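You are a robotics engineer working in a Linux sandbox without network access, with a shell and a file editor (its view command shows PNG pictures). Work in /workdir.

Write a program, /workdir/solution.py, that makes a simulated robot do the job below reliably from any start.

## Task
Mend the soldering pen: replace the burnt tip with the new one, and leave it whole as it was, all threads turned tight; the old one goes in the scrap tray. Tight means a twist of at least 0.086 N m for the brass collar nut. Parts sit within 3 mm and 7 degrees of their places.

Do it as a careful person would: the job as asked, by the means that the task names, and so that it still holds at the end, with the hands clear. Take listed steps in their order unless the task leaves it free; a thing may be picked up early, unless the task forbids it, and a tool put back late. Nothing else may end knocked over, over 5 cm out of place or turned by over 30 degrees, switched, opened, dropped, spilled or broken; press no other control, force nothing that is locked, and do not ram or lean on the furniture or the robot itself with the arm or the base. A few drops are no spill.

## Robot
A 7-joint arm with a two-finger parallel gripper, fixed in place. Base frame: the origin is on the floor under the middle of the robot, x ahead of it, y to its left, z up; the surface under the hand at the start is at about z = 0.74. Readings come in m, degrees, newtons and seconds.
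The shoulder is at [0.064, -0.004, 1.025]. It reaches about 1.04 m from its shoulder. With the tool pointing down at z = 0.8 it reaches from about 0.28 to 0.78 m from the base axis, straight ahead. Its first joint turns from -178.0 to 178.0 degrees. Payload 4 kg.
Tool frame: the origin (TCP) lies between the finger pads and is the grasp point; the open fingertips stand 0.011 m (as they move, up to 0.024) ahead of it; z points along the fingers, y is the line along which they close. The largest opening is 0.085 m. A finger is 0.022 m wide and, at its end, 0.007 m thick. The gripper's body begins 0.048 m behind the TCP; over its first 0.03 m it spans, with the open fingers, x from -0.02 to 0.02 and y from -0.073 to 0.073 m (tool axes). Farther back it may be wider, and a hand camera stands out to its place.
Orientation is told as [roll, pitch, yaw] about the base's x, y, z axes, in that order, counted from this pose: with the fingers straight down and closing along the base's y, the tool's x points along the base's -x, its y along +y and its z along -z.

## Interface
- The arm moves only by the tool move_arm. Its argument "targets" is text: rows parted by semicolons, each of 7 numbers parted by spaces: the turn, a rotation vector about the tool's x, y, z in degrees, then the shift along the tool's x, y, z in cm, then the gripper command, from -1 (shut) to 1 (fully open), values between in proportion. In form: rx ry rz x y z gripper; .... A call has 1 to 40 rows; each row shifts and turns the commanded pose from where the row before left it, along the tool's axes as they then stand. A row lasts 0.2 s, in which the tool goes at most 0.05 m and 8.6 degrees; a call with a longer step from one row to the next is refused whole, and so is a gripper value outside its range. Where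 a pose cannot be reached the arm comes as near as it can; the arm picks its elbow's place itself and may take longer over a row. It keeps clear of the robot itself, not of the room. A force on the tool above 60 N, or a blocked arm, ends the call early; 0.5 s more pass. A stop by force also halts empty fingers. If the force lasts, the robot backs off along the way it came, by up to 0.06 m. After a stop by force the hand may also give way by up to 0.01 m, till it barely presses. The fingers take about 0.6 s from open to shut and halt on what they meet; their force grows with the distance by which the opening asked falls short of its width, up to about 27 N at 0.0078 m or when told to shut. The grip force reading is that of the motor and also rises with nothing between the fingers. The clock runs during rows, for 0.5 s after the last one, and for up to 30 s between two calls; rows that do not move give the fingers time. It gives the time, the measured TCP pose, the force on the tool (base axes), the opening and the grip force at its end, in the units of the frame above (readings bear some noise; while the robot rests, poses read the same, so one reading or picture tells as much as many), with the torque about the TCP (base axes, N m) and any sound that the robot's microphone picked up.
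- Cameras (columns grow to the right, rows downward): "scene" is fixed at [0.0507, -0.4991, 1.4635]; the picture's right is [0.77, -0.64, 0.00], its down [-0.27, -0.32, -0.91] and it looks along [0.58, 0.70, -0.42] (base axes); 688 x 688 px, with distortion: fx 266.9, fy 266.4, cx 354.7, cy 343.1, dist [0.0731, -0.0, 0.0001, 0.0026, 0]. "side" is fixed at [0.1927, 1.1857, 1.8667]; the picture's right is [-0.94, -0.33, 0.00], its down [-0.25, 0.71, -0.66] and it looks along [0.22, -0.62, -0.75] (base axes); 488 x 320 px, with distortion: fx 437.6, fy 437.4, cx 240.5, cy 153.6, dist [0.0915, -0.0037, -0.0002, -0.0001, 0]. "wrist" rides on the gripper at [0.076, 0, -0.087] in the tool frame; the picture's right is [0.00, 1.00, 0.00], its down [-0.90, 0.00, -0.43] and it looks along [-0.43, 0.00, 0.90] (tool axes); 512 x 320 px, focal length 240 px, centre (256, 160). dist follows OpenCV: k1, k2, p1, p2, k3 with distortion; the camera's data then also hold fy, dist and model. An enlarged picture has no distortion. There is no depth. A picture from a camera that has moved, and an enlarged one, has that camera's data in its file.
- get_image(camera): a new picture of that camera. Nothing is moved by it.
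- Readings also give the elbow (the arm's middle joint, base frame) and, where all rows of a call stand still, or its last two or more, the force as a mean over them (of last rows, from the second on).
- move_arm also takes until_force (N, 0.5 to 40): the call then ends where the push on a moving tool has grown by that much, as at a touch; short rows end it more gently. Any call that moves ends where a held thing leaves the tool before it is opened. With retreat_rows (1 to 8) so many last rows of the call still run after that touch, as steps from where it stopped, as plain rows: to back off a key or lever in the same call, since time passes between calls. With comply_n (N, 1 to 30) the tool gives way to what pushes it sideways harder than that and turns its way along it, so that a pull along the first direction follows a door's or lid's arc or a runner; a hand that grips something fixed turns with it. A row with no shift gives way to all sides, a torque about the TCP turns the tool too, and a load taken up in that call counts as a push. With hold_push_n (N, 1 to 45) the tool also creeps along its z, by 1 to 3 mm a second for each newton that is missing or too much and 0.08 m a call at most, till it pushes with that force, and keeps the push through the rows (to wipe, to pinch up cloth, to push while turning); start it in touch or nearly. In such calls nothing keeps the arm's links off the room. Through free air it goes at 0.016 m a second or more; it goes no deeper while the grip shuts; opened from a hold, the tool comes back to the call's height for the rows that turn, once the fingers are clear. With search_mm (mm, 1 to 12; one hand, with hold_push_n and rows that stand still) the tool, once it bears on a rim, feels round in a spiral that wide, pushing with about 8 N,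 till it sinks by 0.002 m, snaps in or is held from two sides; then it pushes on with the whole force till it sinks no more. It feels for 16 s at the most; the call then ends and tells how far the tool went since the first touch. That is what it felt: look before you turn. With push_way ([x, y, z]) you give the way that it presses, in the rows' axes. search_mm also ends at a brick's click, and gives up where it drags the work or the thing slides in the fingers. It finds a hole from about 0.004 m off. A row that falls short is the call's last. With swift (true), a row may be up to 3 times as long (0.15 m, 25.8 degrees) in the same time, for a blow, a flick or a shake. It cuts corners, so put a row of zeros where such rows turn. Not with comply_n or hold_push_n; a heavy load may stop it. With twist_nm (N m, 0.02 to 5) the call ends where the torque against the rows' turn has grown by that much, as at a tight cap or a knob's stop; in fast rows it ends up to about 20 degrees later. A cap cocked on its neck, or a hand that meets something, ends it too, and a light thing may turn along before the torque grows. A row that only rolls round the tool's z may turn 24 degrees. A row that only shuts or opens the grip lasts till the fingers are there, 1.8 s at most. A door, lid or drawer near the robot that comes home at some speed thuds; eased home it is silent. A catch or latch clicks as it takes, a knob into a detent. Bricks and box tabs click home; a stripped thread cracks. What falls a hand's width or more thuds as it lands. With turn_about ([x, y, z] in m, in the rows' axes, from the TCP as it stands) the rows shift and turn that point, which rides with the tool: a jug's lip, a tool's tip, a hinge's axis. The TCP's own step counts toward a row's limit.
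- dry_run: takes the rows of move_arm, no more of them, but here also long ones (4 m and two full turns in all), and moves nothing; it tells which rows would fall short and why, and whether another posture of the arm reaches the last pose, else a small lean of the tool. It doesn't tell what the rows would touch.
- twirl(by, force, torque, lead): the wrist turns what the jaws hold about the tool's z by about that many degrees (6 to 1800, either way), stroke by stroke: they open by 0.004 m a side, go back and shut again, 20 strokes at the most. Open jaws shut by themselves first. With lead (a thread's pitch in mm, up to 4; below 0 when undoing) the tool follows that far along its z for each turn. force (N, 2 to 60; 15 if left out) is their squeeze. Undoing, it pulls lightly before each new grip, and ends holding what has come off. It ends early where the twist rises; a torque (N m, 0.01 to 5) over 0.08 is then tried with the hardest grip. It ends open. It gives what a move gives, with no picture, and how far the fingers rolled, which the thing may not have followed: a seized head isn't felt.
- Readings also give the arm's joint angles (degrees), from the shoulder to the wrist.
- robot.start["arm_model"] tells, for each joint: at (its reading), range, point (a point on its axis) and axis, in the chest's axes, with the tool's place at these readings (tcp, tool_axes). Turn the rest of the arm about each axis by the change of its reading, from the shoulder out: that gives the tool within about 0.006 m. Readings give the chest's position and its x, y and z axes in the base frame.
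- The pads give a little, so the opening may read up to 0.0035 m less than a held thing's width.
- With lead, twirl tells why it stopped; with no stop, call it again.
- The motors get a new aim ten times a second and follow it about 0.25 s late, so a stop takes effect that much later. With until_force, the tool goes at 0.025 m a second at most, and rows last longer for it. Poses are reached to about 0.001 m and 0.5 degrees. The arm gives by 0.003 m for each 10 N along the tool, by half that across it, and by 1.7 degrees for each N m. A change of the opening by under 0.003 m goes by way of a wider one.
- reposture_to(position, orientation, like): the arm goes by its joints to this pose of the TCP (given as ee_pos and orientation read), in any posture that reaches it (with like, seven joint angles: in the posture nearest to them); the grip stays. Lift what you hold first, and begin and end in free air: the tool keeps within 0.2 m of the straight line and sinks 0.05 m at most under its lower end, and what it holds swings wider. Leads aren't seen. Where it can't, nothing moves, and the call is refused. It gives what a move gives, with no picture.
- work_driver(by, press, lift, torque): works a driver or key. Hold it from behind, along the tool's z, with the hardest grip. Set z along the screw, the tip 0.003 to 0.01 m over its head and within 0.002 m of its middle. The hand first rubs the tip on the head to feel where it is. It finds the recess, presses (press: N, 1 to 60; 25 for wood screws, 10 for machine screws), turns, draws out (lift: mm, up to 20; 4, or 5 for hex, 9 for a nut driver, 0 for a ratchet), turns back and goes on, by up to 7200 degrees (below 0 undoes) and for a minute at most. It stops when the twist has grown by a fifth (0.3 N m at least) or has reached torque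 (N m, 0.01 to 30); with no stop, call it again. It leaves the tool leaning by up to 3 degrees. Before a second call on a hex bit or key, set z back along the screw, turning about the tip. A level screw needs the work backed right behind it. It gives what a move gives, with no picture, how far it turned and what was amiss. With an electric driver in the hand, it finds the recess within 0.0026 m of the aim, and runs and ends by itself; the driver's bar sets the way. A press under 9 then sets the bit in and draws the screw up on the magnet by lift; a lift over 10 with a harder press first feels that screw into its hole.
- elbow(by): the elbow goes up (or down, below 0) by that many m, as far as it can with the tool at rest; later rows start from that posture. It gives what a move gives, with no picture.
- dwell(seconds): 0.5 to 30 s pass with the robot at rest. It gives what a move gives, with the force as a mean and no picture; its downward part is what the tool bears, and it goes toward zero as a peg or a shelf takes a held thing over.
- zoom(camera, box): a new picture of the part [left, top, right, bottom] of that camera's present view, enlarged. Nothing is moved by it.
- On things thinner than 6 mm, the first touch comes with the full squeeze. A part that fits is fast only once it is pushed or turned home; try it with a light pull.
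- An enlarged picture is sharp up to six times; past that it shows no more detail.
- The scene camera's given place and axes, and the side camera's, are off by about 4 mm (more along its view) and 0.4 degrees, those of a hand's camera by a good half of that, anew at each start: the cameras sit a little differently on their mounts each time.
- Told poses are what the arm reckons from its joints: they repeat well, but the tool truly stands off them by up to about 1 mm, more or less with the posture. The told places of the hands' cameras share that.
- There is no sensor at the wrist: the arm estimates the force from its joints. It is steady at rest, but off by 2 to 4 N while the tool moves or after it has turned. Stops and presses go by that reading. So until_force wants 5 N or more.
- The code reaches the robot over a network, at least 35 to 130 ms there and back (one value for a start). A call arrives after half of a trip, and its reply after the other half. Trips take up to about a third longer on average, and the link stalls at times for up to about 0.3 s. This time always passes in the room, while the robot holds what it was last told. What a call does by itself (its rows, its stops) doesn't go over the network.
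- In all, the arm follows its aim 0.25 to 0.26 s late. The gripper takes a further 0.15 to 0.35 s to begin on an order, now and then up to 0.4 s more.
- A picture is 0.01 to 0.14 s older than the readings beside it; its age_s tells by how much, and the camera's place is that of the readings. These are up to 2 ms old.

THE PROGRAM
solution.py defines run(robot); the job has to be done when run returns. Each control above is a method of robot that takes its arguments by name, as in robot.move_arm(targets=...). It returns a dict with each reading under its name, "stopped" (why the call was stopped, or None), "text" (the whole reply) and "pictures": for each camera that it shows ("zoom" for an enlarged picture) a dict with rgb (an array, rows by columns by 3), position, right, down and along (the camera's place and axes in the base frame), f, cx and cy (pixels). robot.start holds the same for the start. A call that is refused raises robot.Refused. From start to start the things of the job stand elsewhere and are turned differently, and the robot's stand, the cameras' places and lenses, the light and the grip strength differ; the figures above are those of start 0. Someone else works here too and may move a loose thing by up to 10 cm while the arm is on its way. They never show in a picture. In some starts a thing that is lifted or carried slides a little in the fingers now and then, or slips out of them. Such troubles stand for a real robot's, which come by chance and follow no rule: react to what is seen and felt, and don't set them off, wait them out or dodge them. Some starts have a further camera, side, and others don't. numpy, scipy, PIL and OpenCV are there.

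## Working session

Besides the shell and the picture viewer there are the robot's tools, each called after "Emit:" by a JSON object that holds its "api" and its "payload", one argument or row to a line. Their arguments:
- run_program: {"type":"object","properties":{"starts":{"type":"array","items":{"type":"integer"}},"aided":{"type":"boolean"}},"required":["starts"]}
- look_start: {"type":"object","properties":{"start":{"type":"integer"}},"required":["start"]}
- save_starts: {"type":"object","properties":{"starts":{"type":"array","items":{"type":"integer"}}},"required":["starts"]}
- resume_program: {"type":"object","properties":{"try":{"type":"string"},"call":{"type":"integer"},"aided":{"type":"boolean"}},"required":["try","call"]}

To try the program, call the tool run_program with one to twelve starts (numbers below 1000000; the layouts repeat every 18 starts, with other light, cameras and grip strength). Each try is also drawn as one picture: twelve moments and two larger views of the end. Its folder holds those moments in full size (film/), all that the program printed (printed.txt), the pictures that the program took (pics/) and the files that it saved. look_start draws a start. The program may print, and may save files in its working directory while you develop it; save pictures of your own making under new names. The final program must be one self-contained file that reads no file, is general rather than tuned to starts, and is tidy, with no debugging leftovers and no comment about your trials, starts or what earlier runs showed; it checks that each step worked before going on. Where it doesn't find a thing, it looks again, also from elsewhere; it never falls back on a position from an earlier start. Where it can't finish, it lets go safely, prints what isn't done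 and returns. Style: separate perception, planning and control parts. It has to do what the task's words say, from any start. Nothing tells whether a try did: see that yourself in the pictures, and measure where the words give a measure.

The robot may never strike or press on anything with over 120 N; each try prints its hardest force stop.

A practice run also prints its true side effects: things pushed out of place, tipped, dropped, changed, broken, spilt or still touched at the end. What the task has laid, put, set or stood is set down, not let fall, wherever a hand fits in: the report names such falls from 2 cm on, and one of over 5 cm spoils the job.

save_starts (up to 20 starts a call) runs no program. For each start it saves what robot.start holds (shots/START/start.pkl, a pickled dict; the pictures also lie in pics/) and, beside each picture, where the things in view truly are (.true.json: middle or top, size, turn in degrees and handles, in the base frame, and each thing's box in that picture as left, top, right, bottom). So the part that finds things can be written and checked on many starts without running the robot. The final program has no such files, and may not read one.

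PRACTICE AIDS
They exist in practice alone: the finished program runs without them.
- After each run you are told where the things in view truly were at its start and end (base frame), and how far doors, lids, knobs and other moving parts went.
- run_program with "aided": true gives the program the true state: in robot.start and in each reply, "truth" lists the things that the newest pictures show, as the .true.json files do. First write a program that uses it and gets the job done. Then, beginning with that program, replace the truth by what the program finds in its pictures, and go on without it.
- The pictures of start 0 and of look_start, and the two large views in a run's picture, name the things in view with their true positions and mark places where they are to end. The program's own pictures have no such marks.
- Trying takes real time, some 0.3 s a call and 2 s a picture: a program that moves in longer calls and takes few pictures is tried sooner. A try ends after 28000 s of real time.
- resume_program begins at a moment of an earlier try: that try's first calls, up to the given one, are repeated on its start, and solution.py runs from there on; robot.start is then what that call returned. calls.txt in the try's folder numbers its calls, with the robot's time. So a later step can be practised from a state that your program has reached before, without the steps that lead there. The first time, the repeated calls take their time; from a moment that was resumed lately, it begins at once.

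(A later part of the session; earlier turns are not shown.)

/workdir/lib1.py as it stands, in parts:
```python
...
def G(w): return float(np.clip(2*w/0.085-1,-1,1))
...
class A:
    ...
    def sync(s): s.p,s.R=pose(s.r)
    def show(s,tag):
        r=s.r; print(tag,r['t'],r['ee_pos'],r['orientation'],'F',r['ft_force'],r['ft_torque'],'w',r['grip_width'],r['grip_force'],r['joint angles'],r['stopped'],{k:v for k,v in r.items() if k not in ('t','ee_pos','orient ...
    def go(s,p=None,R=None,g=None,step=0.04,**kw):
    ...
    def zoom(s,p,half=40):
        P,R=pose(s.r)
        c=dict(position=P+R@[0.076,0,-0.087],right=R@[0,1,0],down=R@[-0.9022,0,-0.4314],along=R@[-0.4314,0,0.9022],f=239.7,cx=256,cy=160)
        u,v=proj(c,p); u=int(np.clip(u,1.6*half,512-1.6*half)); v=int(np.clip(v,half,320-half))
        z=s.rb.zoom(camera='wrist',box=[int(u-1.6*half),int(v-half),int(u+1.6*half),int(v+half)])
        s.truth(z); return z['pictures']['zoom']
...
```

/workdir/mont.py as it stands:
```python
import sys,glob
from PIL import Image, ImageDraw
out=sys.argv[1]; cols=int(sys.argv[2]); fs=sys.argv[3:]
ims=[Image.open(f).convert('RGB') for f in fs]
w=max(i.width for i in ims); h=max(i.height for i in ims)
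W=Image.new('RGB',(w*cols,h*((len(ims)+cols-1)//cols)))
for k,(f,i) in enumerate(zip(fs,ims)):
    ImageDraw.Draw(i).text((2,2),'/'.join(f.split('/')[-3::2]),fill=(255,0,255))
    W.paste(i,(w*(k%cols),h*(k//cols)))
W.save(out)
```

Emit:
{"api": "resume_program", "payload": {
  "try": "006_start4",
  "call": 23,
  "aided": true
}}

```text
start 4: the program ran to its end; ended at 297 s after 43 calls; force stops 0; side effects: none; picture: runs/007_start4/film.png
truly, at the start (base frame, m): new tip middle [0.352, 0.4, 0.772], turned -80.0 degrees; steel barrel middle [0.45, 0.3, 0.902], turned -90.0 degrees; brass collar nut middle [0.45, 0.3, 0.875], turned -90.0 degrees; burnt tip middle [0.45, 0.3, 0.922], turned -90.0 degrees; scrap top [0.369, 0.194, 0.744], turned -107.0 degrees; wooden tip rest middle [0.421, 0.411, 0.751], turned -80.0 degrees; scrap tray middle [0.369, 0.194, 0.749], turned -107.0 degrees
truly, at the end (base frame, m): new tip middle [0.352, 0.4, 0.772], turned -80.0 degrees; steel barrel middle [0.447, 0.415, 0.776], turned -90.0 degrees; brass collar nut middle [0.446, 0.416, 0.756], turned 152.0 degrees; burnt tip middle [0.37, 0.194, 0.766], turned -92.0 degrees; scrap top [0.369, 0.194, 0.744], turned -107.0 degrees; wooden tip rest middle [0.421, 0.411, 0.751], turned -80.0 degrees; scrap tray middle [0.369, 0.194, 0.749], turned -107.0 degrees; blue staff t-shirt middle [0.41, 0.786, 0.784], its own corners (two of the hem, then the upper outer ends) [[0.422, 0.716, 0.741], [0.418, 0.927, 0.749], [0.472, 0.84, 0.741], [0.461, 0.801, 0.741]], the middle of its top edge [0.483, 0.856, 0.741], 14% lying open; tip leaflet middle [0.727, 0.231, 0.873], turned -73.0 degrees; blue patch plug middle [0.332, -0.016, 0.746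], turned 0.0 degrees; red patch plug middle [0.426, -0.013, 0.746], turned 0.0 degrees; yellow patch plug middle [0.285, -0.026, 0.746], turned 0.0 degrees
22, -0.04] w 0.008 34.8 [-7.4, 24.4, -52.9, 109.8, 22.9, 57.2, 124.3] None {}
go[0.369 0.194 0.78 ] 286.2 [0.3693, 0.1933, 0.7823] [-0.2, 0.2, 0.2] F [1.1, -2.0, 1.1] [0.25, 0.07, 0.0] w 0.008 34.6 [6.4, 39.6, -36.1, 120.3, 42.5, 33.8, 107.0] None {}
go[0.369 0.194 0.765] 288.2 [0.37, 0.1939, 0.7715] [-0.1, 0.2, 0.1] F [-0.2, 1.7, 1.1] [-0.25, 0.1, 0.04] w 0.008 34.4 [7.5, 40.9, -34.5, 120.5, 44.1, 32.1, 105.7] stopped in row 7: the force on the tool changed by as much as was asked; the commanded pose now lies on the row's line, as far along as the tool got {'stopped in row 7': "the force on the tool changed by as much as was asked; the commanded pose now lies on the row's line, as far along as the tool got"}
go[0.37   0.1939 0.7715] 289.5 [0.3699, 0.1939, 0.7714] [-0.1, 0.2, 0.1] F [-0.4, 1.6, 0.8] [-0.28, 0.05, 0.0] w 0.03 0.2 [7.5, 40.9, -34.5, 120.5, 44.1, 32.1, 105.7] None {}
    new tip [0.352, 0.4, 0.772] -80.0 0 [0.75, 0.795];    steel barrel [0.447, 0.415, 0.776] -90.0 0 [0.75, 0.801];    brass collar nut [0.446, 0.416, 0.756] 152.0 0 [0.75, 0.763];    burnt tip [0.37, 0.194, 0.766] -92.0 0 [0.744, 0.789];    wooden tip rest [0.421, 0.411, 0.751] -80.0 0 [0.74, 0.762];
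go[0.369 0.194 0.99 ] 291.3 [0.3674, 0.1934, 0.9894] [-0.1, 0.1, 0.1] F [-1.5, 0.0, -1.0] [-0.08, -0.1, -0.11] w 0.03 0.1 [-12.0, 19.9, -57.7, 103.6, 18.2, 66.6, 128.6] None {}
go[0.352 0.4   0.99 ] 293.8 [0.3511, 0.399, 0.9906] [-0.1, 0.2, 0.1] F [-1.1, 0.4, -0.7] [0.05, -0.07, -0.03] w 0.03 0.1 [25.9, 36.3, -49.7, 78.9, 27.4, 77.4, 104.2] None {}
go[0.352 0.4   0.82 ] 296.1 [0.3517, 0.4001, 0.8204] [-0.1, 0.2, 0.1] F [0.3, 0.8, -0.4] [-0.03, 0.08, 0.09] w 0.03 0.1 [29.2, 47.8, -41.9, 92.9, 37.3, 54.4, 95.8] None {}
    new tip [0.352, 0.4, 0.772] -80.0 0 [0.75, 0.795];    steel barrel [0.447, 0.415, 0.776] -90.0 0 [0.75, 0.801];    brass collar nut [0.446, 0.416, 0.756] 152.0 0 [0.75, 0.763];    burnt tip [0.37, 0.194, 0.766] -92.0 0 [0.744, 0.789];    wooden tip rest [0.421, 0.411, 0.751] -80.0 0 [0.74, 0.762];
go[0.352 0.4   0.777] 297.1 [0.3514, 0.4004, 0.7775] [-0.2, 0.2, 0.2] F [-0.7, -0.6, -0.4] [0.01, 0.07, -0.02] w 0.03 0.1 [30.7, 51.6, -39.0, 94.4, 40.4, 49.3, 93.6] None {}
    new tip [0.352, 0.4, 0.772] -80.0 0 [0.75, 0.795];    steel barrel [0.447, 0.415, 0.776] -90.0 0 [0.75, 0.801];    brass collar nut [0.446, 0.416, 0.756] 152.0 0 [0.75, 0.763];    burnt tip [0.37, 0.194, 0.766] -92.0 0 [0.744, 0.789];    wooden tip rest [0.421, 0.411, 0.751] -80.0 0 [0.74, 0.762];
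```

```bash
cd /workdir/runs/007*; cat printed.txt | sed 's/wooden tip rest.*//; s/new tip \[0.352, 0.4, 0.772\] -80.0 0 \[0.75, 0.795\];//' | cut -c1-250 | head -70; python3 /workdir/mont.py /workdir/pics/m.png 3 $(ls pics/*.png | grep -v 000_ )
```

```text
go[0.45   0.3    0.9035] 254.2 [0.4505, 0.2999, 0.9044] [-0.1, 0.1, 59.5] F [2.1, 1.0, -1.7] [-0.28, 0.16, -0.02] w 0.022 34.6 [5.1, 46.5, -59.5, 88.0, 41.9, 70.0, 168.0] None {}
go[0.45   0.3    0.9035] 255.4 [0.4504, 0.2999, 0.9045] [-0.1, 0.1, 59.5] F [1.9, 0.8, -1.4] [-0.26, 0.16, -0.01] w 0.0349 0.0 [5.1, 46.5, -59.5, 88.0, 41.8, 70.0, 168.0] None {}
go[0.45  0.3   0.921] 257.5 [0.4507, 0.2999, 0.9224] [-0.1, 0.2, 0.1] F [0.1, -0.1, -1.0] [0.1, 0.05, -0.01] w 0.0349 0.1 [10.8, 39.4, -45.8, 86.5, 29.6, 67.0, 118.2] None {}
        steel barrel [0.45, 0.3, 0.902] -90.0 0 [0.876, 0.927];    brass collar nut [0.45, 0.3, 0.881] 152.0 0 [0.875, 0.888];    burnt tip [0.45, 0.3, 0.922] -90.0 0 [0.9, 0.945];    
go[0.45  0.3   0.921] 258.7 [0.4507, 0.2999, 0.9224] [-0.1, 0.2, 0.1] F [0.1, 0.1, -1.0] [0.05, -0.05, -0.08] w 0.0112 34.6 [10.7, 39.4, -45.9, 86.5, 29.6, 67.0, 118.2] None {}
go[0.45 0.3  0.94] 260.6 [0.4504, 0.2999, 0.9409] [-0.1, 0.2, 0.1] F [0.1, 0.4, -1.2] [0.01, -0.06, -0.08] w 0.0112 35.0 [10.4, 38.2, -46.6, 84.8, 28.6, 69.5, 119.1] None {}
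        steel barrel [0.45, 0.3, 0.921] -90.0 0 [0.895, 0.946];    brass collar nut [0.45, 0.3, 0.894] 152.0 0 [0.888, 0.901];    burnt tip [0.45, 0.3, 0.922] -90.0 0 [0.9, 0.945];    
go[0.45  0.3   1.015] 262.8 [0.4505, 0.3002, 1.0161] [-0.1, 0.1, 0.1] F [-0.1, -0.3, -1.8] [-0.01, -0.06, -0.08] w 0.0112 34.9 [10.3, 34.4, -48.6, 76.1, 25.3, 80.6, 122.3] None {}
        steel barrel [0.45, 0.3, 0.995] -90.0 0 [0.97, 1.021];    brass collar nut [0.45, 0.3, 0.969] 152.0 0 [0.963, 0.976];    burnt tip [0.45, 0.3, 0.922] -91.0 1 [0.9, 0.945];    
        steel barrel [0.45, 0.3, 0.995] -90.0 0 [0.97, 1.021];    brass collar nut [0.45, 0.3, 0.969] 152.0 0 [0.963, 0.976];    burnt tip [0.45, 0.3, 0.922] -91.0 1 [0.9, 0.945];    
go[0.4476 0.4157 1.015 ] 264.1 [0.4479, 0.4162, 1.0157] [-0.3, 0.2, 0.1] F [0.6, 0.3, -0.9] [0.0, 0.06, -0.01] w 0.0112 34.8 [28.4, 44.2, -44.5, 56.9, 29.2, 88.9, 115.7] None {}
go[0.4476 0.4157 0.825 ] 265.6 [0.4474, 0.417, 0.8261] [-0.1, 0.1, 0.2] F [-1.1, 1.3, -0.2] [-0.18, -0.21, -0.03] w 0.0112 34.8 [27.3, 53.9, -39.6, 75.6, 35.4, 62.9, 108.9] None {}
        steel barrel [0.447, 0.417, 0.806] -90.0 0 [0.78, 0.831];    brass collar nut [0.446, 0.417, 0.779] 152.0 0 [0.773, 0.786];    burnt tip [0.45, 0.3, 0.922] -91.0 1 [0.9, 0.945];    
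go[0.4476 0.4157 0.794 ] 269.4 [0.4476, 0.4155, 0.796] [-0.1, 0.2, 0.1] F [-0.1, -0.2, 1.5] [0.01, -0.02, 0.13] w 0.0112 34.7 [27.6, 56.2, -38.4, 77.0, 36.7, 59.6, 107.9] None {}
        steel barrel [0.447, 0.415, 0.776] -90.0 0 [0.75, 0.801];    brass collar nut [0.446, 0.416, 0.756] 152.0 0 [0.75, 0.763];    burnt tip [0.45, 0.3, 0.922] -91.0 1 [0.9, 0.945];    
go[0.4476 0.4157 0.794 ] 270.6 [0.4472, 0.4155, 0.795] [-0.1, 0.2, 0.1] F [0.2, 0.2, 1.0] [-0.01, 0.0, 0.11] w 0.0351 0.1 [27.6, 56.3, -38.4, 77.1, 36.8, 59.5, 107.9] None {}
go[0.4476 0.4157 0.84  ] 271.6 [0.4469, 0.4154, 0.842] [-0.1, 0.2, 0.1] F [1.0, -0.9, -0.3] [0.12, 0.21, 0.06] w 0.0351 0.1 [27.0, 52.6, -40.2, 75.0, 34.5, 64.7, 109.5] None {}
        steel barrel [0.447, 0.415, 0.776] -90.0 0 [0.75, 0.801];    brass collar nut [0.446, 0.416, 0.756] 152.0 0 [0.75, 0.763];    burnt tip [0.45, 0.3, 0.922] -91.0 1 [0.9, 0.945];    
go[0.4476 0.4157 1.    ] 273.3 [0.4474, 0.4159, 1.0019] [-0.1, 0.2, 0.2] F [2.8, -1.4, 0.9] [0.18, 0.41, 0.06] w 0.0351 0.1 [28.1, 44.2, -43.7, 59.4, 28.7, 86.2, 115.5] None {}
go[0.45 0.3  1.  ] 274.6 [0.4503, 0.3, 1.0022] [0.0, 0.1, 0.1] F [2.7, -0.6, 0.9] [-0.02, 0.37, -0.03] w 0.0351 0.0 [10.0, 35.0, -48.6, 78.1, 26.0, 78.5, 121.6] None {}
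go[0.45 0.3  0.93] 275.7 [0.4505, 0.2998, 0.9315] [-0.2, 0.2, 0.2] F [2.0, -0.5, 0.6] [0.05, 0.22, -0.07] w 0.0351 0.0 [10.5, 38.8, -46.3, 85.8, 29.2, 68.3, 118.6] None {}
        steel barrel [0.447, 0.415, 0.776] -90.0 0 [0.75, 0.801];    brass collar nut [0.446, 0.416, 0.756] 152.0 0 [0.75, 0.763];    burnt tip [0.45, 0.3, 0.922] -91.0 1 [0.9, 0.945];    
go[0.39 0.3  0.93] 276.7 [0.3901, 0.2997, 0.9315] [-0.1, -0.1, 0.1] F [2.3, -0.2, 0.7] [-0.01, 0.34, 0.06] w 0.0351 0.0 [11.3, 33.5, -48.0, 95.3, 27.4, 63.7, 113.0] None {}
        steel barrel [0.447, 0.415, 0.776] -90.0 0 [0.75, 0.801];    brass collar nut [0.446, 0.416, 0.756] 152.0 0 [0.75, 0.763];    burnt tip [0.45, 0.3, 0.922] -91.0 1 [0.9, 0.945];    
go[0.45  0.3   0.926] 277.8 [0.4507, 0.2996, 0.927] [-0.1, 0.2, 0.1] F [1.0, -1.3, 0.2] [0.16, 0.13, 0.13] w 0.0351 0.1 [10.6, 39.2, -46.2, 86.0, 29.4, 67.7, 118.4] None {}
go[0.45  0.3   0.926] 279.1 [0.4504, 0.2995, 0.9274] [-0.1, 0.2, 0.1] F [1.3, -1.6, -0.1] [0.2, 0.2, 0.0] w 0.008 35.1 [10.6, 39.1, -46.2, 86.1, 29.4, 67.7, 118.4] None {}
        steel barrel [0.447, 0.415, 0.776] -90.0 0 [0.75, 0.801];    brass collar nut [0.446, 0.416, 0.756] 152.0 0 [0.75, 0.763];    burnt tip [0.45, 0.3, 0.923] -92.0 0 [0.9, 0.945];    
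go[0.45 0.3  0.96] 281.5 [0.45, 0.2999, 0.9617] [-0.2, 0.2, 0.1] F [1.5, 0.3, -0.8] [0.04, 0.17, -0.05] w 0.008 34.8 [10.2, 37.1, -47.4, 82.6, 27.6, 72.7, 120.0] None {}
        steel barrel [0.447, 0.415, 0.776] -90.0 0 [0.75, 0.801];    brass collar nut [0.446, 0.416, 0.756] 152.0 0 [0.75, 0.763];    burnt tip [0.45, 0.3, 0.957] -92.0 0 [0.934, 0.979];    
go[0.39 0.3  0.96] 282.5 [0.3902, 0.2995, 0.9616] [-0.1, 0.1, 0.1] F [3.2, -0.7, 0.5] [0.15, 0.41, -0.04] w 0.008 34.6 [10.5, 31.6, -49.3, 92.2, 25.3, 68.2, 114.8] None {}
go[0.39 0.33 0.93] 283.4 [0.3901, 0.3304, 0.9312] [-0.2, 0.2, 0.1] F [0.9, 0.0, -1.6] [0.1, 0.02, 0.05] w 0.008 34.9 [16.0, 36.0, -47.0, 90.9, 28.0, 65.9, 110.7] None {}
        steel barrel [0.447, 0.415, 0.776] -90.0 0 [0.75, 0.801];    brass collar nut [0.446, 0.416, 0.756] 152.0 0 [0.75, 0.763];    burnt tip [0.39, 0.33, 0.926] -92.0 0 [0.904, 0.949];    
go[0.369 0.194 0.93 ] 284.8 [0.3692, 0.1937, 0.9322] [0.0, 0.2, 0.1] F [0.8, 0.5, 0.3] [-0.07, 0.22, -0.04] w 0.008 34.8 [-7.4, 24.4, -52.9, 109.8, 22.9, 57.2, 124.3] None {}
go[0.369 0.194 0.78 ] 286.2 [0.3693, 0.1933, 0.7823] [-0.2, 0.2, 0.2] F [1.1, -2.0, 1.1] [0.25, 0.07, 0.0] w 0.008 34.6 [6.4, 39.6, -36.1, 120.3, 42.5, 33.8, 107.0] None {}
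go[0.369 0.194 0.765] 288.2 [0.37, 0.1939, 0.7715] [-0.1, 0.2, 0.1] F [-0.2, 1.7, 1.1] [-0.25, 0.1, 0.04] w 0.008 34.4 [7.5, 40.9, -34.5, 120.5, 44.1, 32.1, 105.7] stopped in row 7: the force on the tool changed by as much as was asked; the commanded
go[0.37   0.1939 0.7715] 289.5 [0.3699, 0.1939, 0.7714] [-0.1, 0.2, 0.1] F [-0.4, 1.6, 0.8] [-0.28, 0.05, 0.0] w 0.03 0.2 [7.5, 40.9, -34.5, 120.5, 44.1, 32.1, 105.7] None {}
        steel barrel [0.447, 0.415, 0.776] -90.0 0 [0.75, 0.801];    brass collar nut [0.446, 0.416, 0.756] 152.0 0 [0.75, 0.763];    burnt tip [0.37, 0.194, 0.766] -92.0 0 [0.744, 0.789];    
go[0.369 0.194 0.99 ] 291.3 [0.3674, 0.1934, 0.9894] [-0.1, 0.1, 0.1] F [-1.5, 0.0, -1.0] [-0.08, -0.1, -0.11] w 0.03 0.1 [-12.0, 19.9, -57.7, 103.6, 18.2, 66.6, 128.6] None {}
go[0.352 0.4   0.99 ] 293.8 [0.3511, 0.399, 0.9906] [-0.1, 0.2, 0.1] F [-1.1, 0.4, -0.7] [0.05, -0.07, -0.03] w 0.03 0.1 [25.9, 36.3, -49.7, 78.9, 27.4, 77.4, 104.2] None {}
go[0.352 0.4   0.82 ] 296.1 [0.3517, 0.4001, 0.8204] [-0.1, 0.2, 0.1] F [0.3, 0.8, -0.4] [-0.03, 0.08, 0.09] w 0.03 0.1 [29.2, 47.8, -41.9, 92.9, 37.3, 54.4, 95.8] None {}
        steel barrel [0.447, 0.415, 0.776] -90.0 0 [0.75, 0.801];    brass collar nut [0.446, 0.416, 0.756] 152.0 0 [0.75, 0.763];    burnt tip [0.37, 0.194, 0.766] -92.0 0 [0.744, 0.789];    
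go[0.352 0.4   0.777] 297.1 [0.3514, 0.4004, 0.7775] [-0.2, 0.2, 0.2] F [-0.7, -0.6, -0.4] [0.01, 0.07, -0.02] w 0.03 0.1 [30.7, 51.6, -39.0, 94.4, 40.4, 49.3, 93.6] None {}
        steel barrel [0.447, 0.415, 0.776] -90.0 0 [0.75, 0.801];    brass collar nut [0.446, 0.416, 0.756] 152.0 0 [0.75, 0.763];    burnt tip [0.37, 0.194, 0.766] -92.0 0 [0.744, 0.789];    
```

View /workdir/pics/m.png

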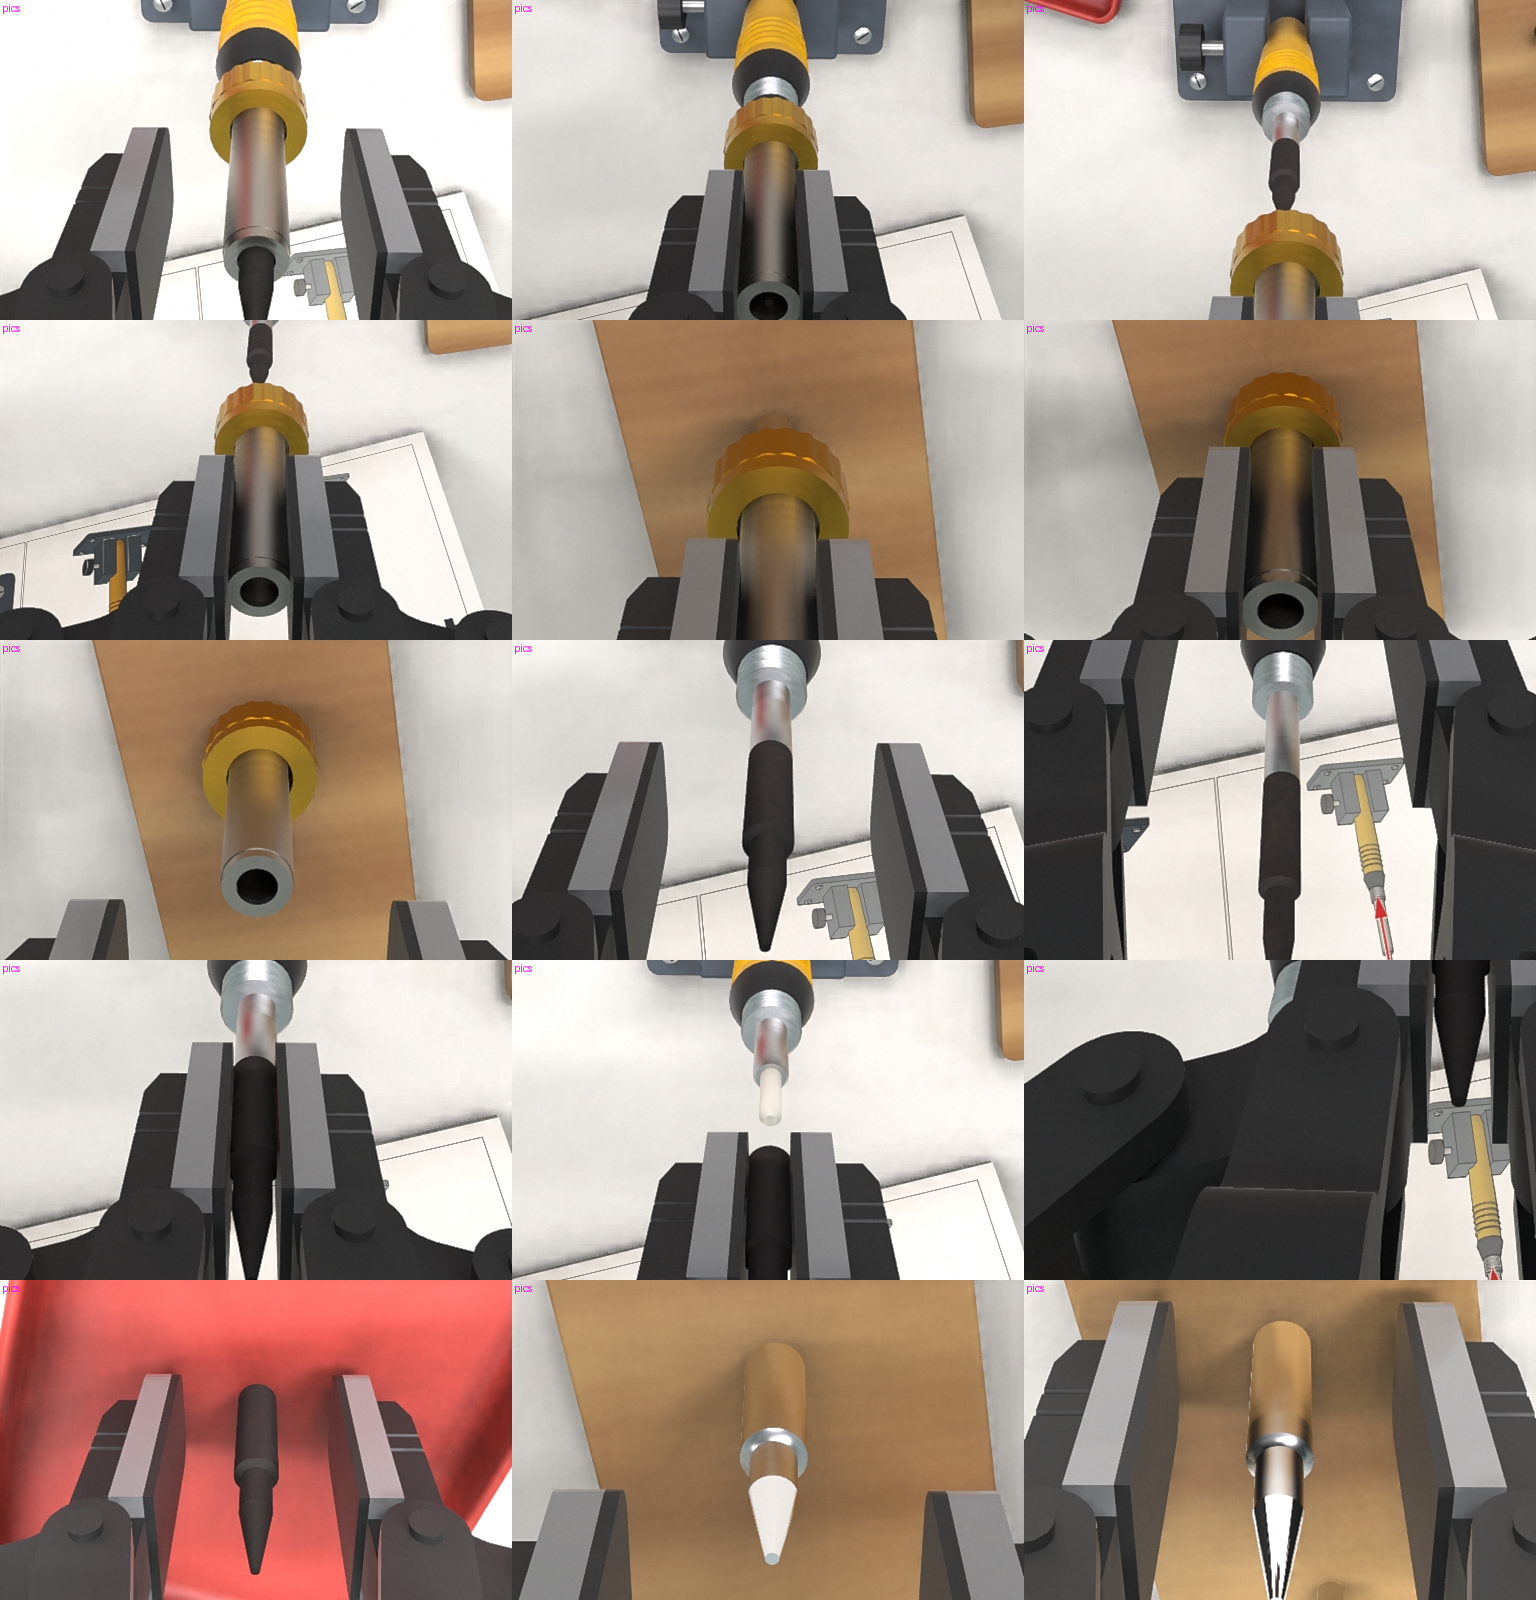

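```bash
cd /workdir; tail -3 runs/007*/calls.txt; cp lib1.py solution.py; cat >> solution.py <<'EOF'
def run(robot):
    a=A(robot,G(0.03))
    X,Y=0.45,0.3
    a.go([0.352,0.4,0.779])
    a.go(g=-1)
    a.go([0.352,0.4,0.81],step=0.004)
    a.go([0.352,0.4,0.97])
    a.go([X,Y,0.97])
    a.go([X,Y,0.955])
    a.zoom([X,Y,0.925],30)
    a.go([X,Y,0.926],step=0.002,until_force=6)
    a.zoom([X,Y,0.915],40)
    a.go(g=G(0.035))
    a.go([X,Y,1.0])
    PX,PY=0.4472,0.4155
    a.go([PX,PY,1.0])
    a.go([PX,PY,0.795])
    a.go(g=-1)
    a.go([PX,PY,0.82],step=0.004)
    a.go([PX,PY,1.015])
    a.go([X,Y,1.015])
    a.go([X,Y,1.002])
    a.zoom([X,Y,0.95],40)
    a.go([X,Y,0.917],step=0.004,until_force=6)
    a.zoom([X,Y,0.9],60)
    a.go(g=G(0.035))
    a.go([X,Y,0.903])
    a.zoom([X,Y,0.88],60)
    for k in range(3):
        a.go(g=-1)
        a.r=robot.move_arm(targets=';'.join([f'0 0 20 0 0 {20/3600} -1']*9),twist_nm=0.3); a.show('turn')
        a.zoom([X,Y,0.88],60)
        a.r=robot.move_arm(targets=f'0 0 0 0 0 0 {G(0.035)};'+';'.join([f'0 0 -20 0 0 0 {G(0.035)}']*9)); a.show('back')
    a.r=robot.twirl(by=1800,force=25,lead=1,torque=0.15); a.show('twirl'); print(a.r['text'])
    a.zoom([X,Y,0.88],60)
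    if not a.r['stopped']:
        a.r=robot.twirl(by=720,force=25,lead=1,torque=0.15); a.show('twirl'); print(a.r['text'])
        a.zoom([X,Y,0.88],60)
    a.sync(); a.g=G(0.035)
    a.go([X,Y,1.0])
EOF
```

```text
64 296.1 s zoom
65 297.1 s move_arm
66 297.1 s zoom
```

Emit:
{"api": "resume_program", "payload": {
  "try": "007_start4",
  "call": 65,
  "aided": true
}}

```text
start 4: the program ran to its end; ended at 483 s after 41 calls; force stops 0; side effects: none; picture: runs/008_start4/film.png
truly, at the start (base frame, m): new tip middle [0.352, 0.4, 0.772], turned -80.0 degrees; steel barrel middle [0.45, 0.3, 0.902], turned -90.0 degrees; brass collar nut middle [0.45, 0.3, 0.875], turned -90.0 degrees; burnt tip middle [0.45, 0.3, 0.922], turned -90.0 degrees; scrap top [0.369, 0.194, 0.744], turned -107.0 degrees; wooden tip rest middle [0.421, 0.411, 0.751], turned -80.0 degrees; scrap tray middle [0.369, 0.194, 0.749], turned -107.0 degrees
truly, at the end (base frame, m): new tip middle [0.45, 0.299, 0.922], turned 138.0 degrees; steel barrel middle [0.45, 0.299, 0.902], turned -92.0 degrees; brass collar nut middle [0.45, 0.3, 0.875], turned 132.0 degrees; burnt tip middle [0.37, 0.194, 0.766], turned -92.0 degrees; scrap top [0.369, 0.194, 0.744], turned -107.0 degrees; wooden tip rest middle [0.421, 0.411, 0.751], turned -81.0 degrees; scrap tray middle [0.369, 0.194, 0.749], turned -107.0 degrees; tip leaflet middle [0.727, 0.231, 0.873], turned -73.0 degrees; red patch plug middle [0.426, -0.013, 0.746], turned 0.0 degrees; blue patch plug middle [0.332, -0.016, 0.746], turned 0.0 degrees; yellow patch plug middle [0.285, -0.026, 0.746], turned 0.0 degrees
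, 0.902] -91.0 0 [0.876, 0.927];    brass collar nut [0.45, 0.3, 0.88] -36.0 0 [0.873, 0.886];    burnt tip [0.37, 0.194, 0.766] -92.0 0 [0.744, 0.789];    wooden tip rest [0.421, 0.411, 0.751] -81.0 0 [0.74, 0.762];
back 351.9 [0.4489, 0.3005, 0.9003] [0.0, 0.0, 0.5] F [1.7, -0.3, -1.1] [0.08, 0.27, -0.02] w 0.0351 0.0 [10.4, 41.2, -46.6, 88.9, 32.2, 64.0, 116.2] None {}
twirl 417.9 [0.45, 0.3001, 0.8969] [-0.3, -0.8, 49.9] F [-0.4, -0.1, 0.7] [0.08, 0.08, -0.07] w 0.0321 0.1 [58.2, 34.8, 32.9, 92.0, -21.3, 58.6, -149.1] None {'fingers rolled': 1030.0, 'strokes': 6}
t: 417.9
ee_pos: [0.45, 0.3001, 0.8969]
orientation: [-0.3, -0.8, 49.9]
ft_force: [-0.4, -0.1, 0.7]
mean force: [-0.22, -0.23, 0.81]
ft_torque: [0.08, 0.08, -0.07]
grip_width: 0.0321
grip_force: 0.1
joint angles: [58.2, 34.8, 32.9, 92.0, -21.3, 58.6, -149.1]
elbow: [0.1931, 0.203, 1.3682]
chest position: [0.0, 0.0, 1.0249]
chest axes: [[1.0, 0.0, 0.0], [0.0, 1.0, 0.0], [0.0, 0.0, 1.0]]
fingers rolled: 1030.0
strokes: 6
    new tip [0.45, 0.299, 0.922] -78.0 0 [0.9, 0.945];    steel barrel [0.45, 0.299, 0.902] -91.0 0 [0.876, 0.927];    brass collar nut [0.45, 0.3, 0.877] 14.0 0 [0.871, 0.884];    burnt tip [0.37, 0.194, 0.766] -92.0 0 [0.744, 0.789];    wooden tip rest [0.421, 0.411, 0.751] -81.0 0 [0.74, 0.762];
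twirl 481.0 [0.4504, 0.2998, 0.8969] [-0.7, 1.2, 168.2] F [-3.5, -3.6, 1.0] [0.64, -0.22, 0.02] w 0.0321 0.1 [45.8, 32.3, 12.5, 92.0, -7.5, 55.3, -42.8] the twist at the wrist rose to the torque asked for {'fingers rolled': 591.0, 'strokes': 6}
t: 481.0
ee_pos: [0.4504, 0.2998, 0.8969]
orientation: [-0.7, 1.2, 168.2]
ft_force: [-3.5, -3.6, 1.0]
mean force: [-3.63, -3.45, 1.09]
ft_torque: [0.64, -0.22, 0.02]
grip_width: 0.0321
grip_force: 0.1
joint angles: [45.8, 32.3, 12.5, 92.0, -7.5, 55.3, -42.8]
elbow: [0.221, 0.1581, 1.3798]
chest position: [0.0, 0.0, 1.0249]
chest axes: [[1.0, 0.0, 0.0], [0.0, 1.0, 0.0], [0.0, 0.0, 1.0]]
fingers rolled: 591.0
strokes: 6
stopped: the twist at the wrist rose to the torque asked for
    new tip [0.45, 0.299, 0.922] 138.0 1 [0.9, 0.945];    steel barrel [0.45, 0.299, 0.902] -92.0 0 [0.876, 0.927];    brass collar nut [0.45, 0.3, 0.875] 132.0 0 [0.869, 0.882];    burnt tip [0.37, 0.194, 0.766] -92.0 0 [0.744, 0.789];    wooden tip rest [0.421, 0.411, 0.751] -81.0 0 [0.74, 0.762];
go[0.45 0.3  1.  ] 482.9 [0.4506, 0.3001, 0.999] [-0.6, 1.2, 168.2] F [-2.4, -0.7, 0.9] [0.24, -0.12, -0.08] w 0.0351 0.1 [46.1, 26.3, 13.1, 81.5, -5.6, 71.6, -44.4] None {}
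```

```bash
cd /workdir/runs/008*; cat printed.txt | sed 's/burnt tip.*//' | cut -c1-250 | head -90; python3 /workdir/mont.py /workdir/pics/m.png 3 $(ls pics/*.png | grep -v 000_ )
```

```text
go[0.352 0.4   0.779] 297.8 [0.3518, 0.3998, 0.7794] [-0.1, 0.2, 0.1] F [-0.3, -0.2, -0.3] [0.07, 0.1, -0.01] w 0.03 0.2 [30.5, 51.3, -39.1, 94.5, 40.3, 49.4, 93.6] None {}
go[0.352 0.4   0.779] 299.2 [0.3518, 0.3998, 0.7794] [-0.1, 0.2, 0.1] F [-0.1, -0.2, -0.1] [0.05, 0.08, 0.02] w 0.008 35.2 [30.5, 51.3, -39.1, 94.5, 40.3, 49.4, 93.6] None {}
go[0.352 0.4   0.81 ] 302.1 [0.3513, 0.3996, 0.8097] [-0.1, 0.2, 0.1] F [-0.6, 1.4, 0.2] [-0.14, 0.01, -0.03] w 0.008 35.2 [29.5, 48.6, -41.2, 93.5, 38.1, 53.0, 95.2] None {}
go[0.352 0.4   0.97 ] 303.4 [0.3517, 0.3993, 0.9705] [-0.1, 0.2, 0.1] F [2.2, 2.4, -0.6] [-0.36, 0.44, 0.03] w 0.008 34.4 [26.0, 37.2, -48.9, 81.2, 28.1, 74.4, 103.5] None {}
go[0.45 0.3  0.97] 304.7 [0.449, 0.2991, 0.9695] [0.0, 0.3, 0.2] F [-1.5, 3.3, -0.5] [-0.48, -0.09, 0.12] w 0.008 35.6 [9.1, 37.1, -49.6, 82.0, 28.3, 74.1, 119.5] None {}
go[0.45  0.3   0.955] 305.5 [0.4494, 0.2995, 0.9546] [-0.1, 0.2, 0.1] F [-0.8, 1.9, -1.1] [-0.21, -0.06, 0.03] w 0.008 35.3 [9.4, 37.9, -49.0, 83.6, 29.1, 72.0, 118.6] None {}
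    new tip [0.449, 0.299, 0.948] -80.0 0 [0.925, 0.97];    steel barrel [0.447, 0.416, 0.776] -90.0 0 [0.75, 0.801];    brass collar nut [0.446, 0.416, 0.756] 152.0 0 [0.75, 0.763];    
go[0.45  0.3   0.926] 309.4 [0.4494, 0.3, 0.9292] [-0.1, 0.2, 0.1] F [1.8, 0.1, 0.7] [-0.15, 0.26, 0.02] w 0.008 34.8 [9.8, 39.5, -48.0, 86.0, 30.5, 68.4, 117.5] stopped in row 15: the force on the tool changed by as much as was asked; the commanded 
    new tip [0.45, 0.3, 0.922] -80.0 0 [0.9, 0.945];    steel barrel [0.447, 0.416, 0.776] -90.0 0 [0.75, 0.801];    brass collar nut [0.446, 0.416, 0.756] 152.0 0 [0.75, 0.763];    
go[0.4494 0.3    0.9292] 310.6 [0.4494, 0.3, 0.9292] [-0.1, 0.2, 0.1] F [1.4, 0.1, 0.0] [-0.09, 0.29, -0.01] w 0.0349 0.1 [9.8, 39.5, -48.0, 86.0, 30.5, 68.4, 117.5] None {}
go[0.45 0.3  1.  ] 311.6 [0.4498, 0.299, 1.0] [0.0, 0.2, 0.1] F [0.5, -1.8, -1.3] [0.24, 0.1, -0.01] w 0.0349 0.0 [9.1, 35.5, -50.2, 78.5, 27.0, 78.5, 120.8] None {}
go[0.4472 0.4155 1.    ] 312.7 [0.4467, 0.4153, 1.0] [-0.3, 0.3, 0.1] F [1.0, -2.3, 1.2] [0.27, 0.18, -0.11] w 0.0349 0.0 [27.3, 44.9, -46.0, 59.4, 30.5, 86.9, 114.4] None {}
go[0.4472 0.4155 0.795 ] 314.4 [0.4468, 0.4157, 0.795] [-0.2, 0.2, 0.1] F [0.9, -1.0, 1.3] [0.08, 0.16, 0.01] w 0.0349 0.0 [27.1, 56.7, -39.7, 77.1, 38.0, 60.0, 107.0] None {}
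go[0.4472 0.4155 0.795 ] 315.6 [0.4469, 0.4153, 0.7948] [-0.2, 0.2, 0.2] F [0.7, -0.8, 1.0] [0.08, 0.08, -0.05] w 0.0112 34.7 [27.1, 56.7, -39.7, 77.1, 38.0, 60.0, 107.0] None {}
go[0.4472 0.4155 0.82  ] 317.6 [0.4475, 0.4149, 0.8206] [-0.1, 0.2, 0.1] F [0.5, -2.4, -0.5] [0.29, 0.1, -0.07] w 0.0112 35.1 [26.7, 54.7, -40.7, 76.1, 36.7, 62.7, 108.0] None {}
go[0.4472 0.4155 1.015 ] 319.2 [0.4468, 0.4149, 1.016] [-0.2, 0.2, 0.2] F [1.2, -0.5, -1.5] [0.06, 0.1, -0.06] w 0.0112 34.8 [27.9, 44.0, -45.1, 57.5, 29.4, 88.7, 115.5] None {}
go[0.45  0.3   1.015] 320.4 [0.4497, 0.2995, 1.0154] [0.0, 0.2, 0.2] F [0.5, -1.2, 1.7] [0.06, 0.1, -0.08] w 0.0112 34.7 [9.4, 34.8, -50.2, 76.4, 26.3, 80.8, 121.6] None {}
go[0.45  0.3   1.002] 321.1 [0.4498, 0.2993, 1.0021] [-0.2, 0.2, 0.2] F [-0.9, -1.7, 1.8] [0.07, -0.08, -0.04] w 0.0112 35.0 [9.5, 35.4, -49.8, 78.0, 26.8, 78.9, 121.0] None {}
    new tip [0.45, 0.3, 0.922] -80.0 0 [0.9, 0.945];    steel barrel [0.45, 0.299, 0.983] -91.0 0 [0.957, 1.009];    brass collar nut [0.45, 0.3, 0.957] 151.0 0 [0.95, 0.963];    
go[0.45  0.3   0.917] 326.3 [0.4501, 0.2992, 0.9209] [0.0, 0.1, 0.2] F [2.0, 0.6, 1.0] [0.05, 0.26, 0.07] w 0.0112 34.9 [9.9, 39.8, -47.2, 86.9, 30.6, 66.9, 117.4] stopped in row 22: the force on the tool changed by as much as was asked; the commande
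    new tip [0.45, 0.299, 0.922] -79.0 0 [0.9, 0.945];    steel barrel [0.45, 0.299, 0.902] -91.0 0 [0.876, 0.927];    brass collar nut [0.45, 0.3, 0.881] 150.0 0 [0.875, 0.888];    
go[0.4501 0.2992 0.9209] 327.5 [0.4501, 0.2992, 0.9208] [0.0, 0.1, 0.2] F [2.2, 0.4, 0.3] [0.12, 0.25, 0.03] w 0.0351 0.1 [10.0, 39.8, -47.2, 86.9, 30.6, 66.9, 117.4] None {}
go[0.45  0.3   0.903] 328.3 [0.4499, 0.3006, 0.9023] [0.0, 0.1, 0.2] F [1.4, 0.0, -0.3] [0.02, 0.11, 0.13] w 0.0351 0.1 [10.5, 41.1, -46.3, 88.4, 31.7, 64.5, 116.4] None {}
    new tip [0.45, 0.299, 0.922] -79.0 0 [0.9, 0.945];    steel barrel [0.45, 0.299, 0.902] -91.0 0 [0.876, 0.927];    brass collar nut [0.45, 0.3, 0.881] 150.0 0 [0.875, 0.888];    
go[0.45  0.3   0.903] 329.5 [0.4499, 0.3001, 0.9026] [-0.1, 0.1, 0.2] F [1.8, -0.1, -0.9] [0.03, 0.19, 0.07] w 0.0211 34.5 [10.5, 41.1, -46.3, 88.4, 31.7, 64.5, 116.4] None {}
turn 332.1 [0.4503, 0.3, 0.9024] [-0.3, 0.0, 179.7] F [-3.8, -3.5, 2.8] [0.45, -0.53, -0.08] w 0.0211 35.0 [78.5, 56.7, 83.8, 91.7, -57.0, 83.9, 9.3] None {}
    new tip [0.45, 0.299, 0.922] -79.0 0 [0.9, 0.945];    steel barrel [0.45, 0.299, 0.902] -91.0 0 [0.876, 0.927];    brass collar nut [0.45, 0.3, 0.881] -33.0 0 [0.874, 0.887];    
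back 335.4 [0.4499, 0.2997, 0.902] [0.0, 0.0, 0.2] F [-1.5, 0.9, 0.1] [-0.06, -0.2, -0.01] w 0.0351 0.1 [10.3, 41.0, -46.4, 88.7, 31.9, 64.2, 116.3] None {}
go[0.45  0.3   0.903] 336.5 [0.4498, 0.3001, 0.9021] [0.0, 0.0, 0.1] F [-0.9, 1.4, 0.4] [-0.15, -0.13, -0.13] w 0.0211 34.7 [10.5, 41.0, -46.3, 88.6, 31.8, 64.2, 116.3] None {}
turn 340.1 [0.4502, 0.2999, 0.9017] [-0.3, -0.1, -180.0] F [-4.9, -2.8, 4.1] [0.55, -0.59, 0.1] w 0.0211 35.2 [78.3, 56.5, 83.3, 91.6, -56.7, 83.7, 9.3] None {}
    new tip [0.45, 0.299, 0.922] -79.0 0 [0.9, 0.945];    steel barrel [0.45, 0.299, 0.902] -91.0 0 [0.876, 0.927];    brass collar nut [0.45, 0.3, 0.88] 146.0 0 [0.874, 0.887];    
back 344.2 [0.4494, 0.3006, 0.9008] [0.2, 0.2, 0.3] F [0.4, -0.9, 0.1] [0.23, 0.01, 0.15] w 0.0351 0.1 [10.2, 41.2, -46.6, 88.6, 31.9, 64.1, 116.4] None {}
go[0.45  0.3   0.903] 345.3 [0.4495, 0.3, 0.9011] [0.1, 0.2, 0.3] F [-0.7, -3.0, 0.4] [0.06, -0.08, 0.13] w 0.0209 34.8 [10.3, 41.2, -46.5, 88.6, 31.9, 64.2, 116.4] None {}
turn 348.2 [0.4503, 0.2998, 0.9006] [-0.2, 0.3, 179.7] F [-0.1, -4.4, 1.3] [0.43, -0.26, -0.06] w 0.0209 35.2 [78.7, 56.7, 83.6, 92.0, -57.0, 83.3, 9.1] None {}
    new tip [0.45, 0.299, 0.922] -79.0 0 [0.9, 0.945];    steel barrel [0.45, 0.299, 0.902] -91.0 0 [0.876, 0.927];    brass collar nut [0.45, 0.3, 0.88] -36.0 0 [0.873, 0.886];    
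back 351.9 [0.4489, 0.3005, 0.9003] [0.0, 0.0, 0.5] F [1.7, -0.3, -1.1] [0.08, 0.27, -0.02] w 0.0351 0.0 [10.4, 41.2, -46.6, 88.9, 32.2, 64.0, 116.2] None {}
twirl 417.9 [0.45, 0.3001, 0.8969] [-0.3, -0.8, 49.9] F [-0.4, -0.1, 0.7] [0.08, 0.08, -0.07] w 0.0321 0.1 [58.2, 34.8, 32.9, 92.0, -21.3, 58.6, -149.1] None {'fingers rolled': 1030.0, 'strokes': 6}
t: 417.9
ee_pos: [0.45, 0.3001, 0.8969]
orientation: [-0.3, -0.8, 49.9]
ft_force: [-0.4, -0.1, 0.7]
mean force: [-0.22, -0.23, 0.81]
ft_torque: [0.08, 0.08, -0.07]
grip_width: 0.0321
grip_force: 0.1
joint angles: [58.2, 34.8, 32.9, 92.0, -21.3, 58.6, -149.1]
elbow: [0.1931, 0.203, 1.3682]
chest position: [0.0, 0.0, 1.0249]
chest axes: [[1.0, 0.0, 0.0], [0.0, 1.0, 0.0], [0.0, 0.0, 1.0]]
fingers rolled: 1030.0
strokes: 6
    new tip [0.45, 0.299, 0.922] -78.0 0 [0.9, 0.945];    steel barrel [0.45, 0.299, 0.902] -91.0 0 [0.876, 0.927];    brass collar nut [0.45, 0.3, 0.877] 14.0 0 [0.871, 0.884];    
twirl 481.0 [0.4504, 0.2998, 0.8969] [-0.7, 1.2, 168.2] F [-3.5, -3.6, 1.0] [0.64, -0.22, 0.02] w 0.0321 0.1 [45.8, 32.3, 12.5, 92.0, -7.5, 55.3, -42.8] the twist at the wrist rose to the torque asked for {'fingers rolled': 591.0, 'strokes': 6}
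t: 481.0
ee_pos: [0.4504, 0.2998, 0.8969]
orientation: [-0.7, 1.2, 168.2]
ft_force: [-3.5, -3.6, 1.0]
mean force: [-3.63, -3.45, 1.09]
ft_torque: [0.64, -0.22, 0.02]
grip_width: 0.0321
grip_force: 0.1
joint angles: [45.8, 32.3, 12.5, 92.0, -7.5, 55.3, -42.8]
elbow: [0.221, 0.1581, 1.3798]
chest position: [0.0, 0.0, 1.0249]
chest axes: [[1.0, 0.0, 0.0], [0.0, 1.0, 0.0], [0.0, 0.0, 1.0]]
fingers rolled: 591.0
strokes: 6
stopped: the twist at the wrist rose to the torque asked for
    new tip [0.45, 0.299, 0.922] 138.0 1 [0.9, 0.945];    steel barrel [0.45, 0.299, 0.902] -92.0 0 [0.876, 0.927];    brass collar nut [0.45, 0.3, 0.875] 132.0 0 [0.869, 0.882];    
go[0.45 0.3  1.  ] 482.9 [0.4506, 0.3001, 0.999] [-0.6, 1.2, 168.2] F [-2.4, -0.7, 0.9] [0.24, -0.12, -0.08] w 0.0351 0.1 [46.1, 26.3, 13.1, 81.5, -5.6, 71.6, -44.4] None {}
```

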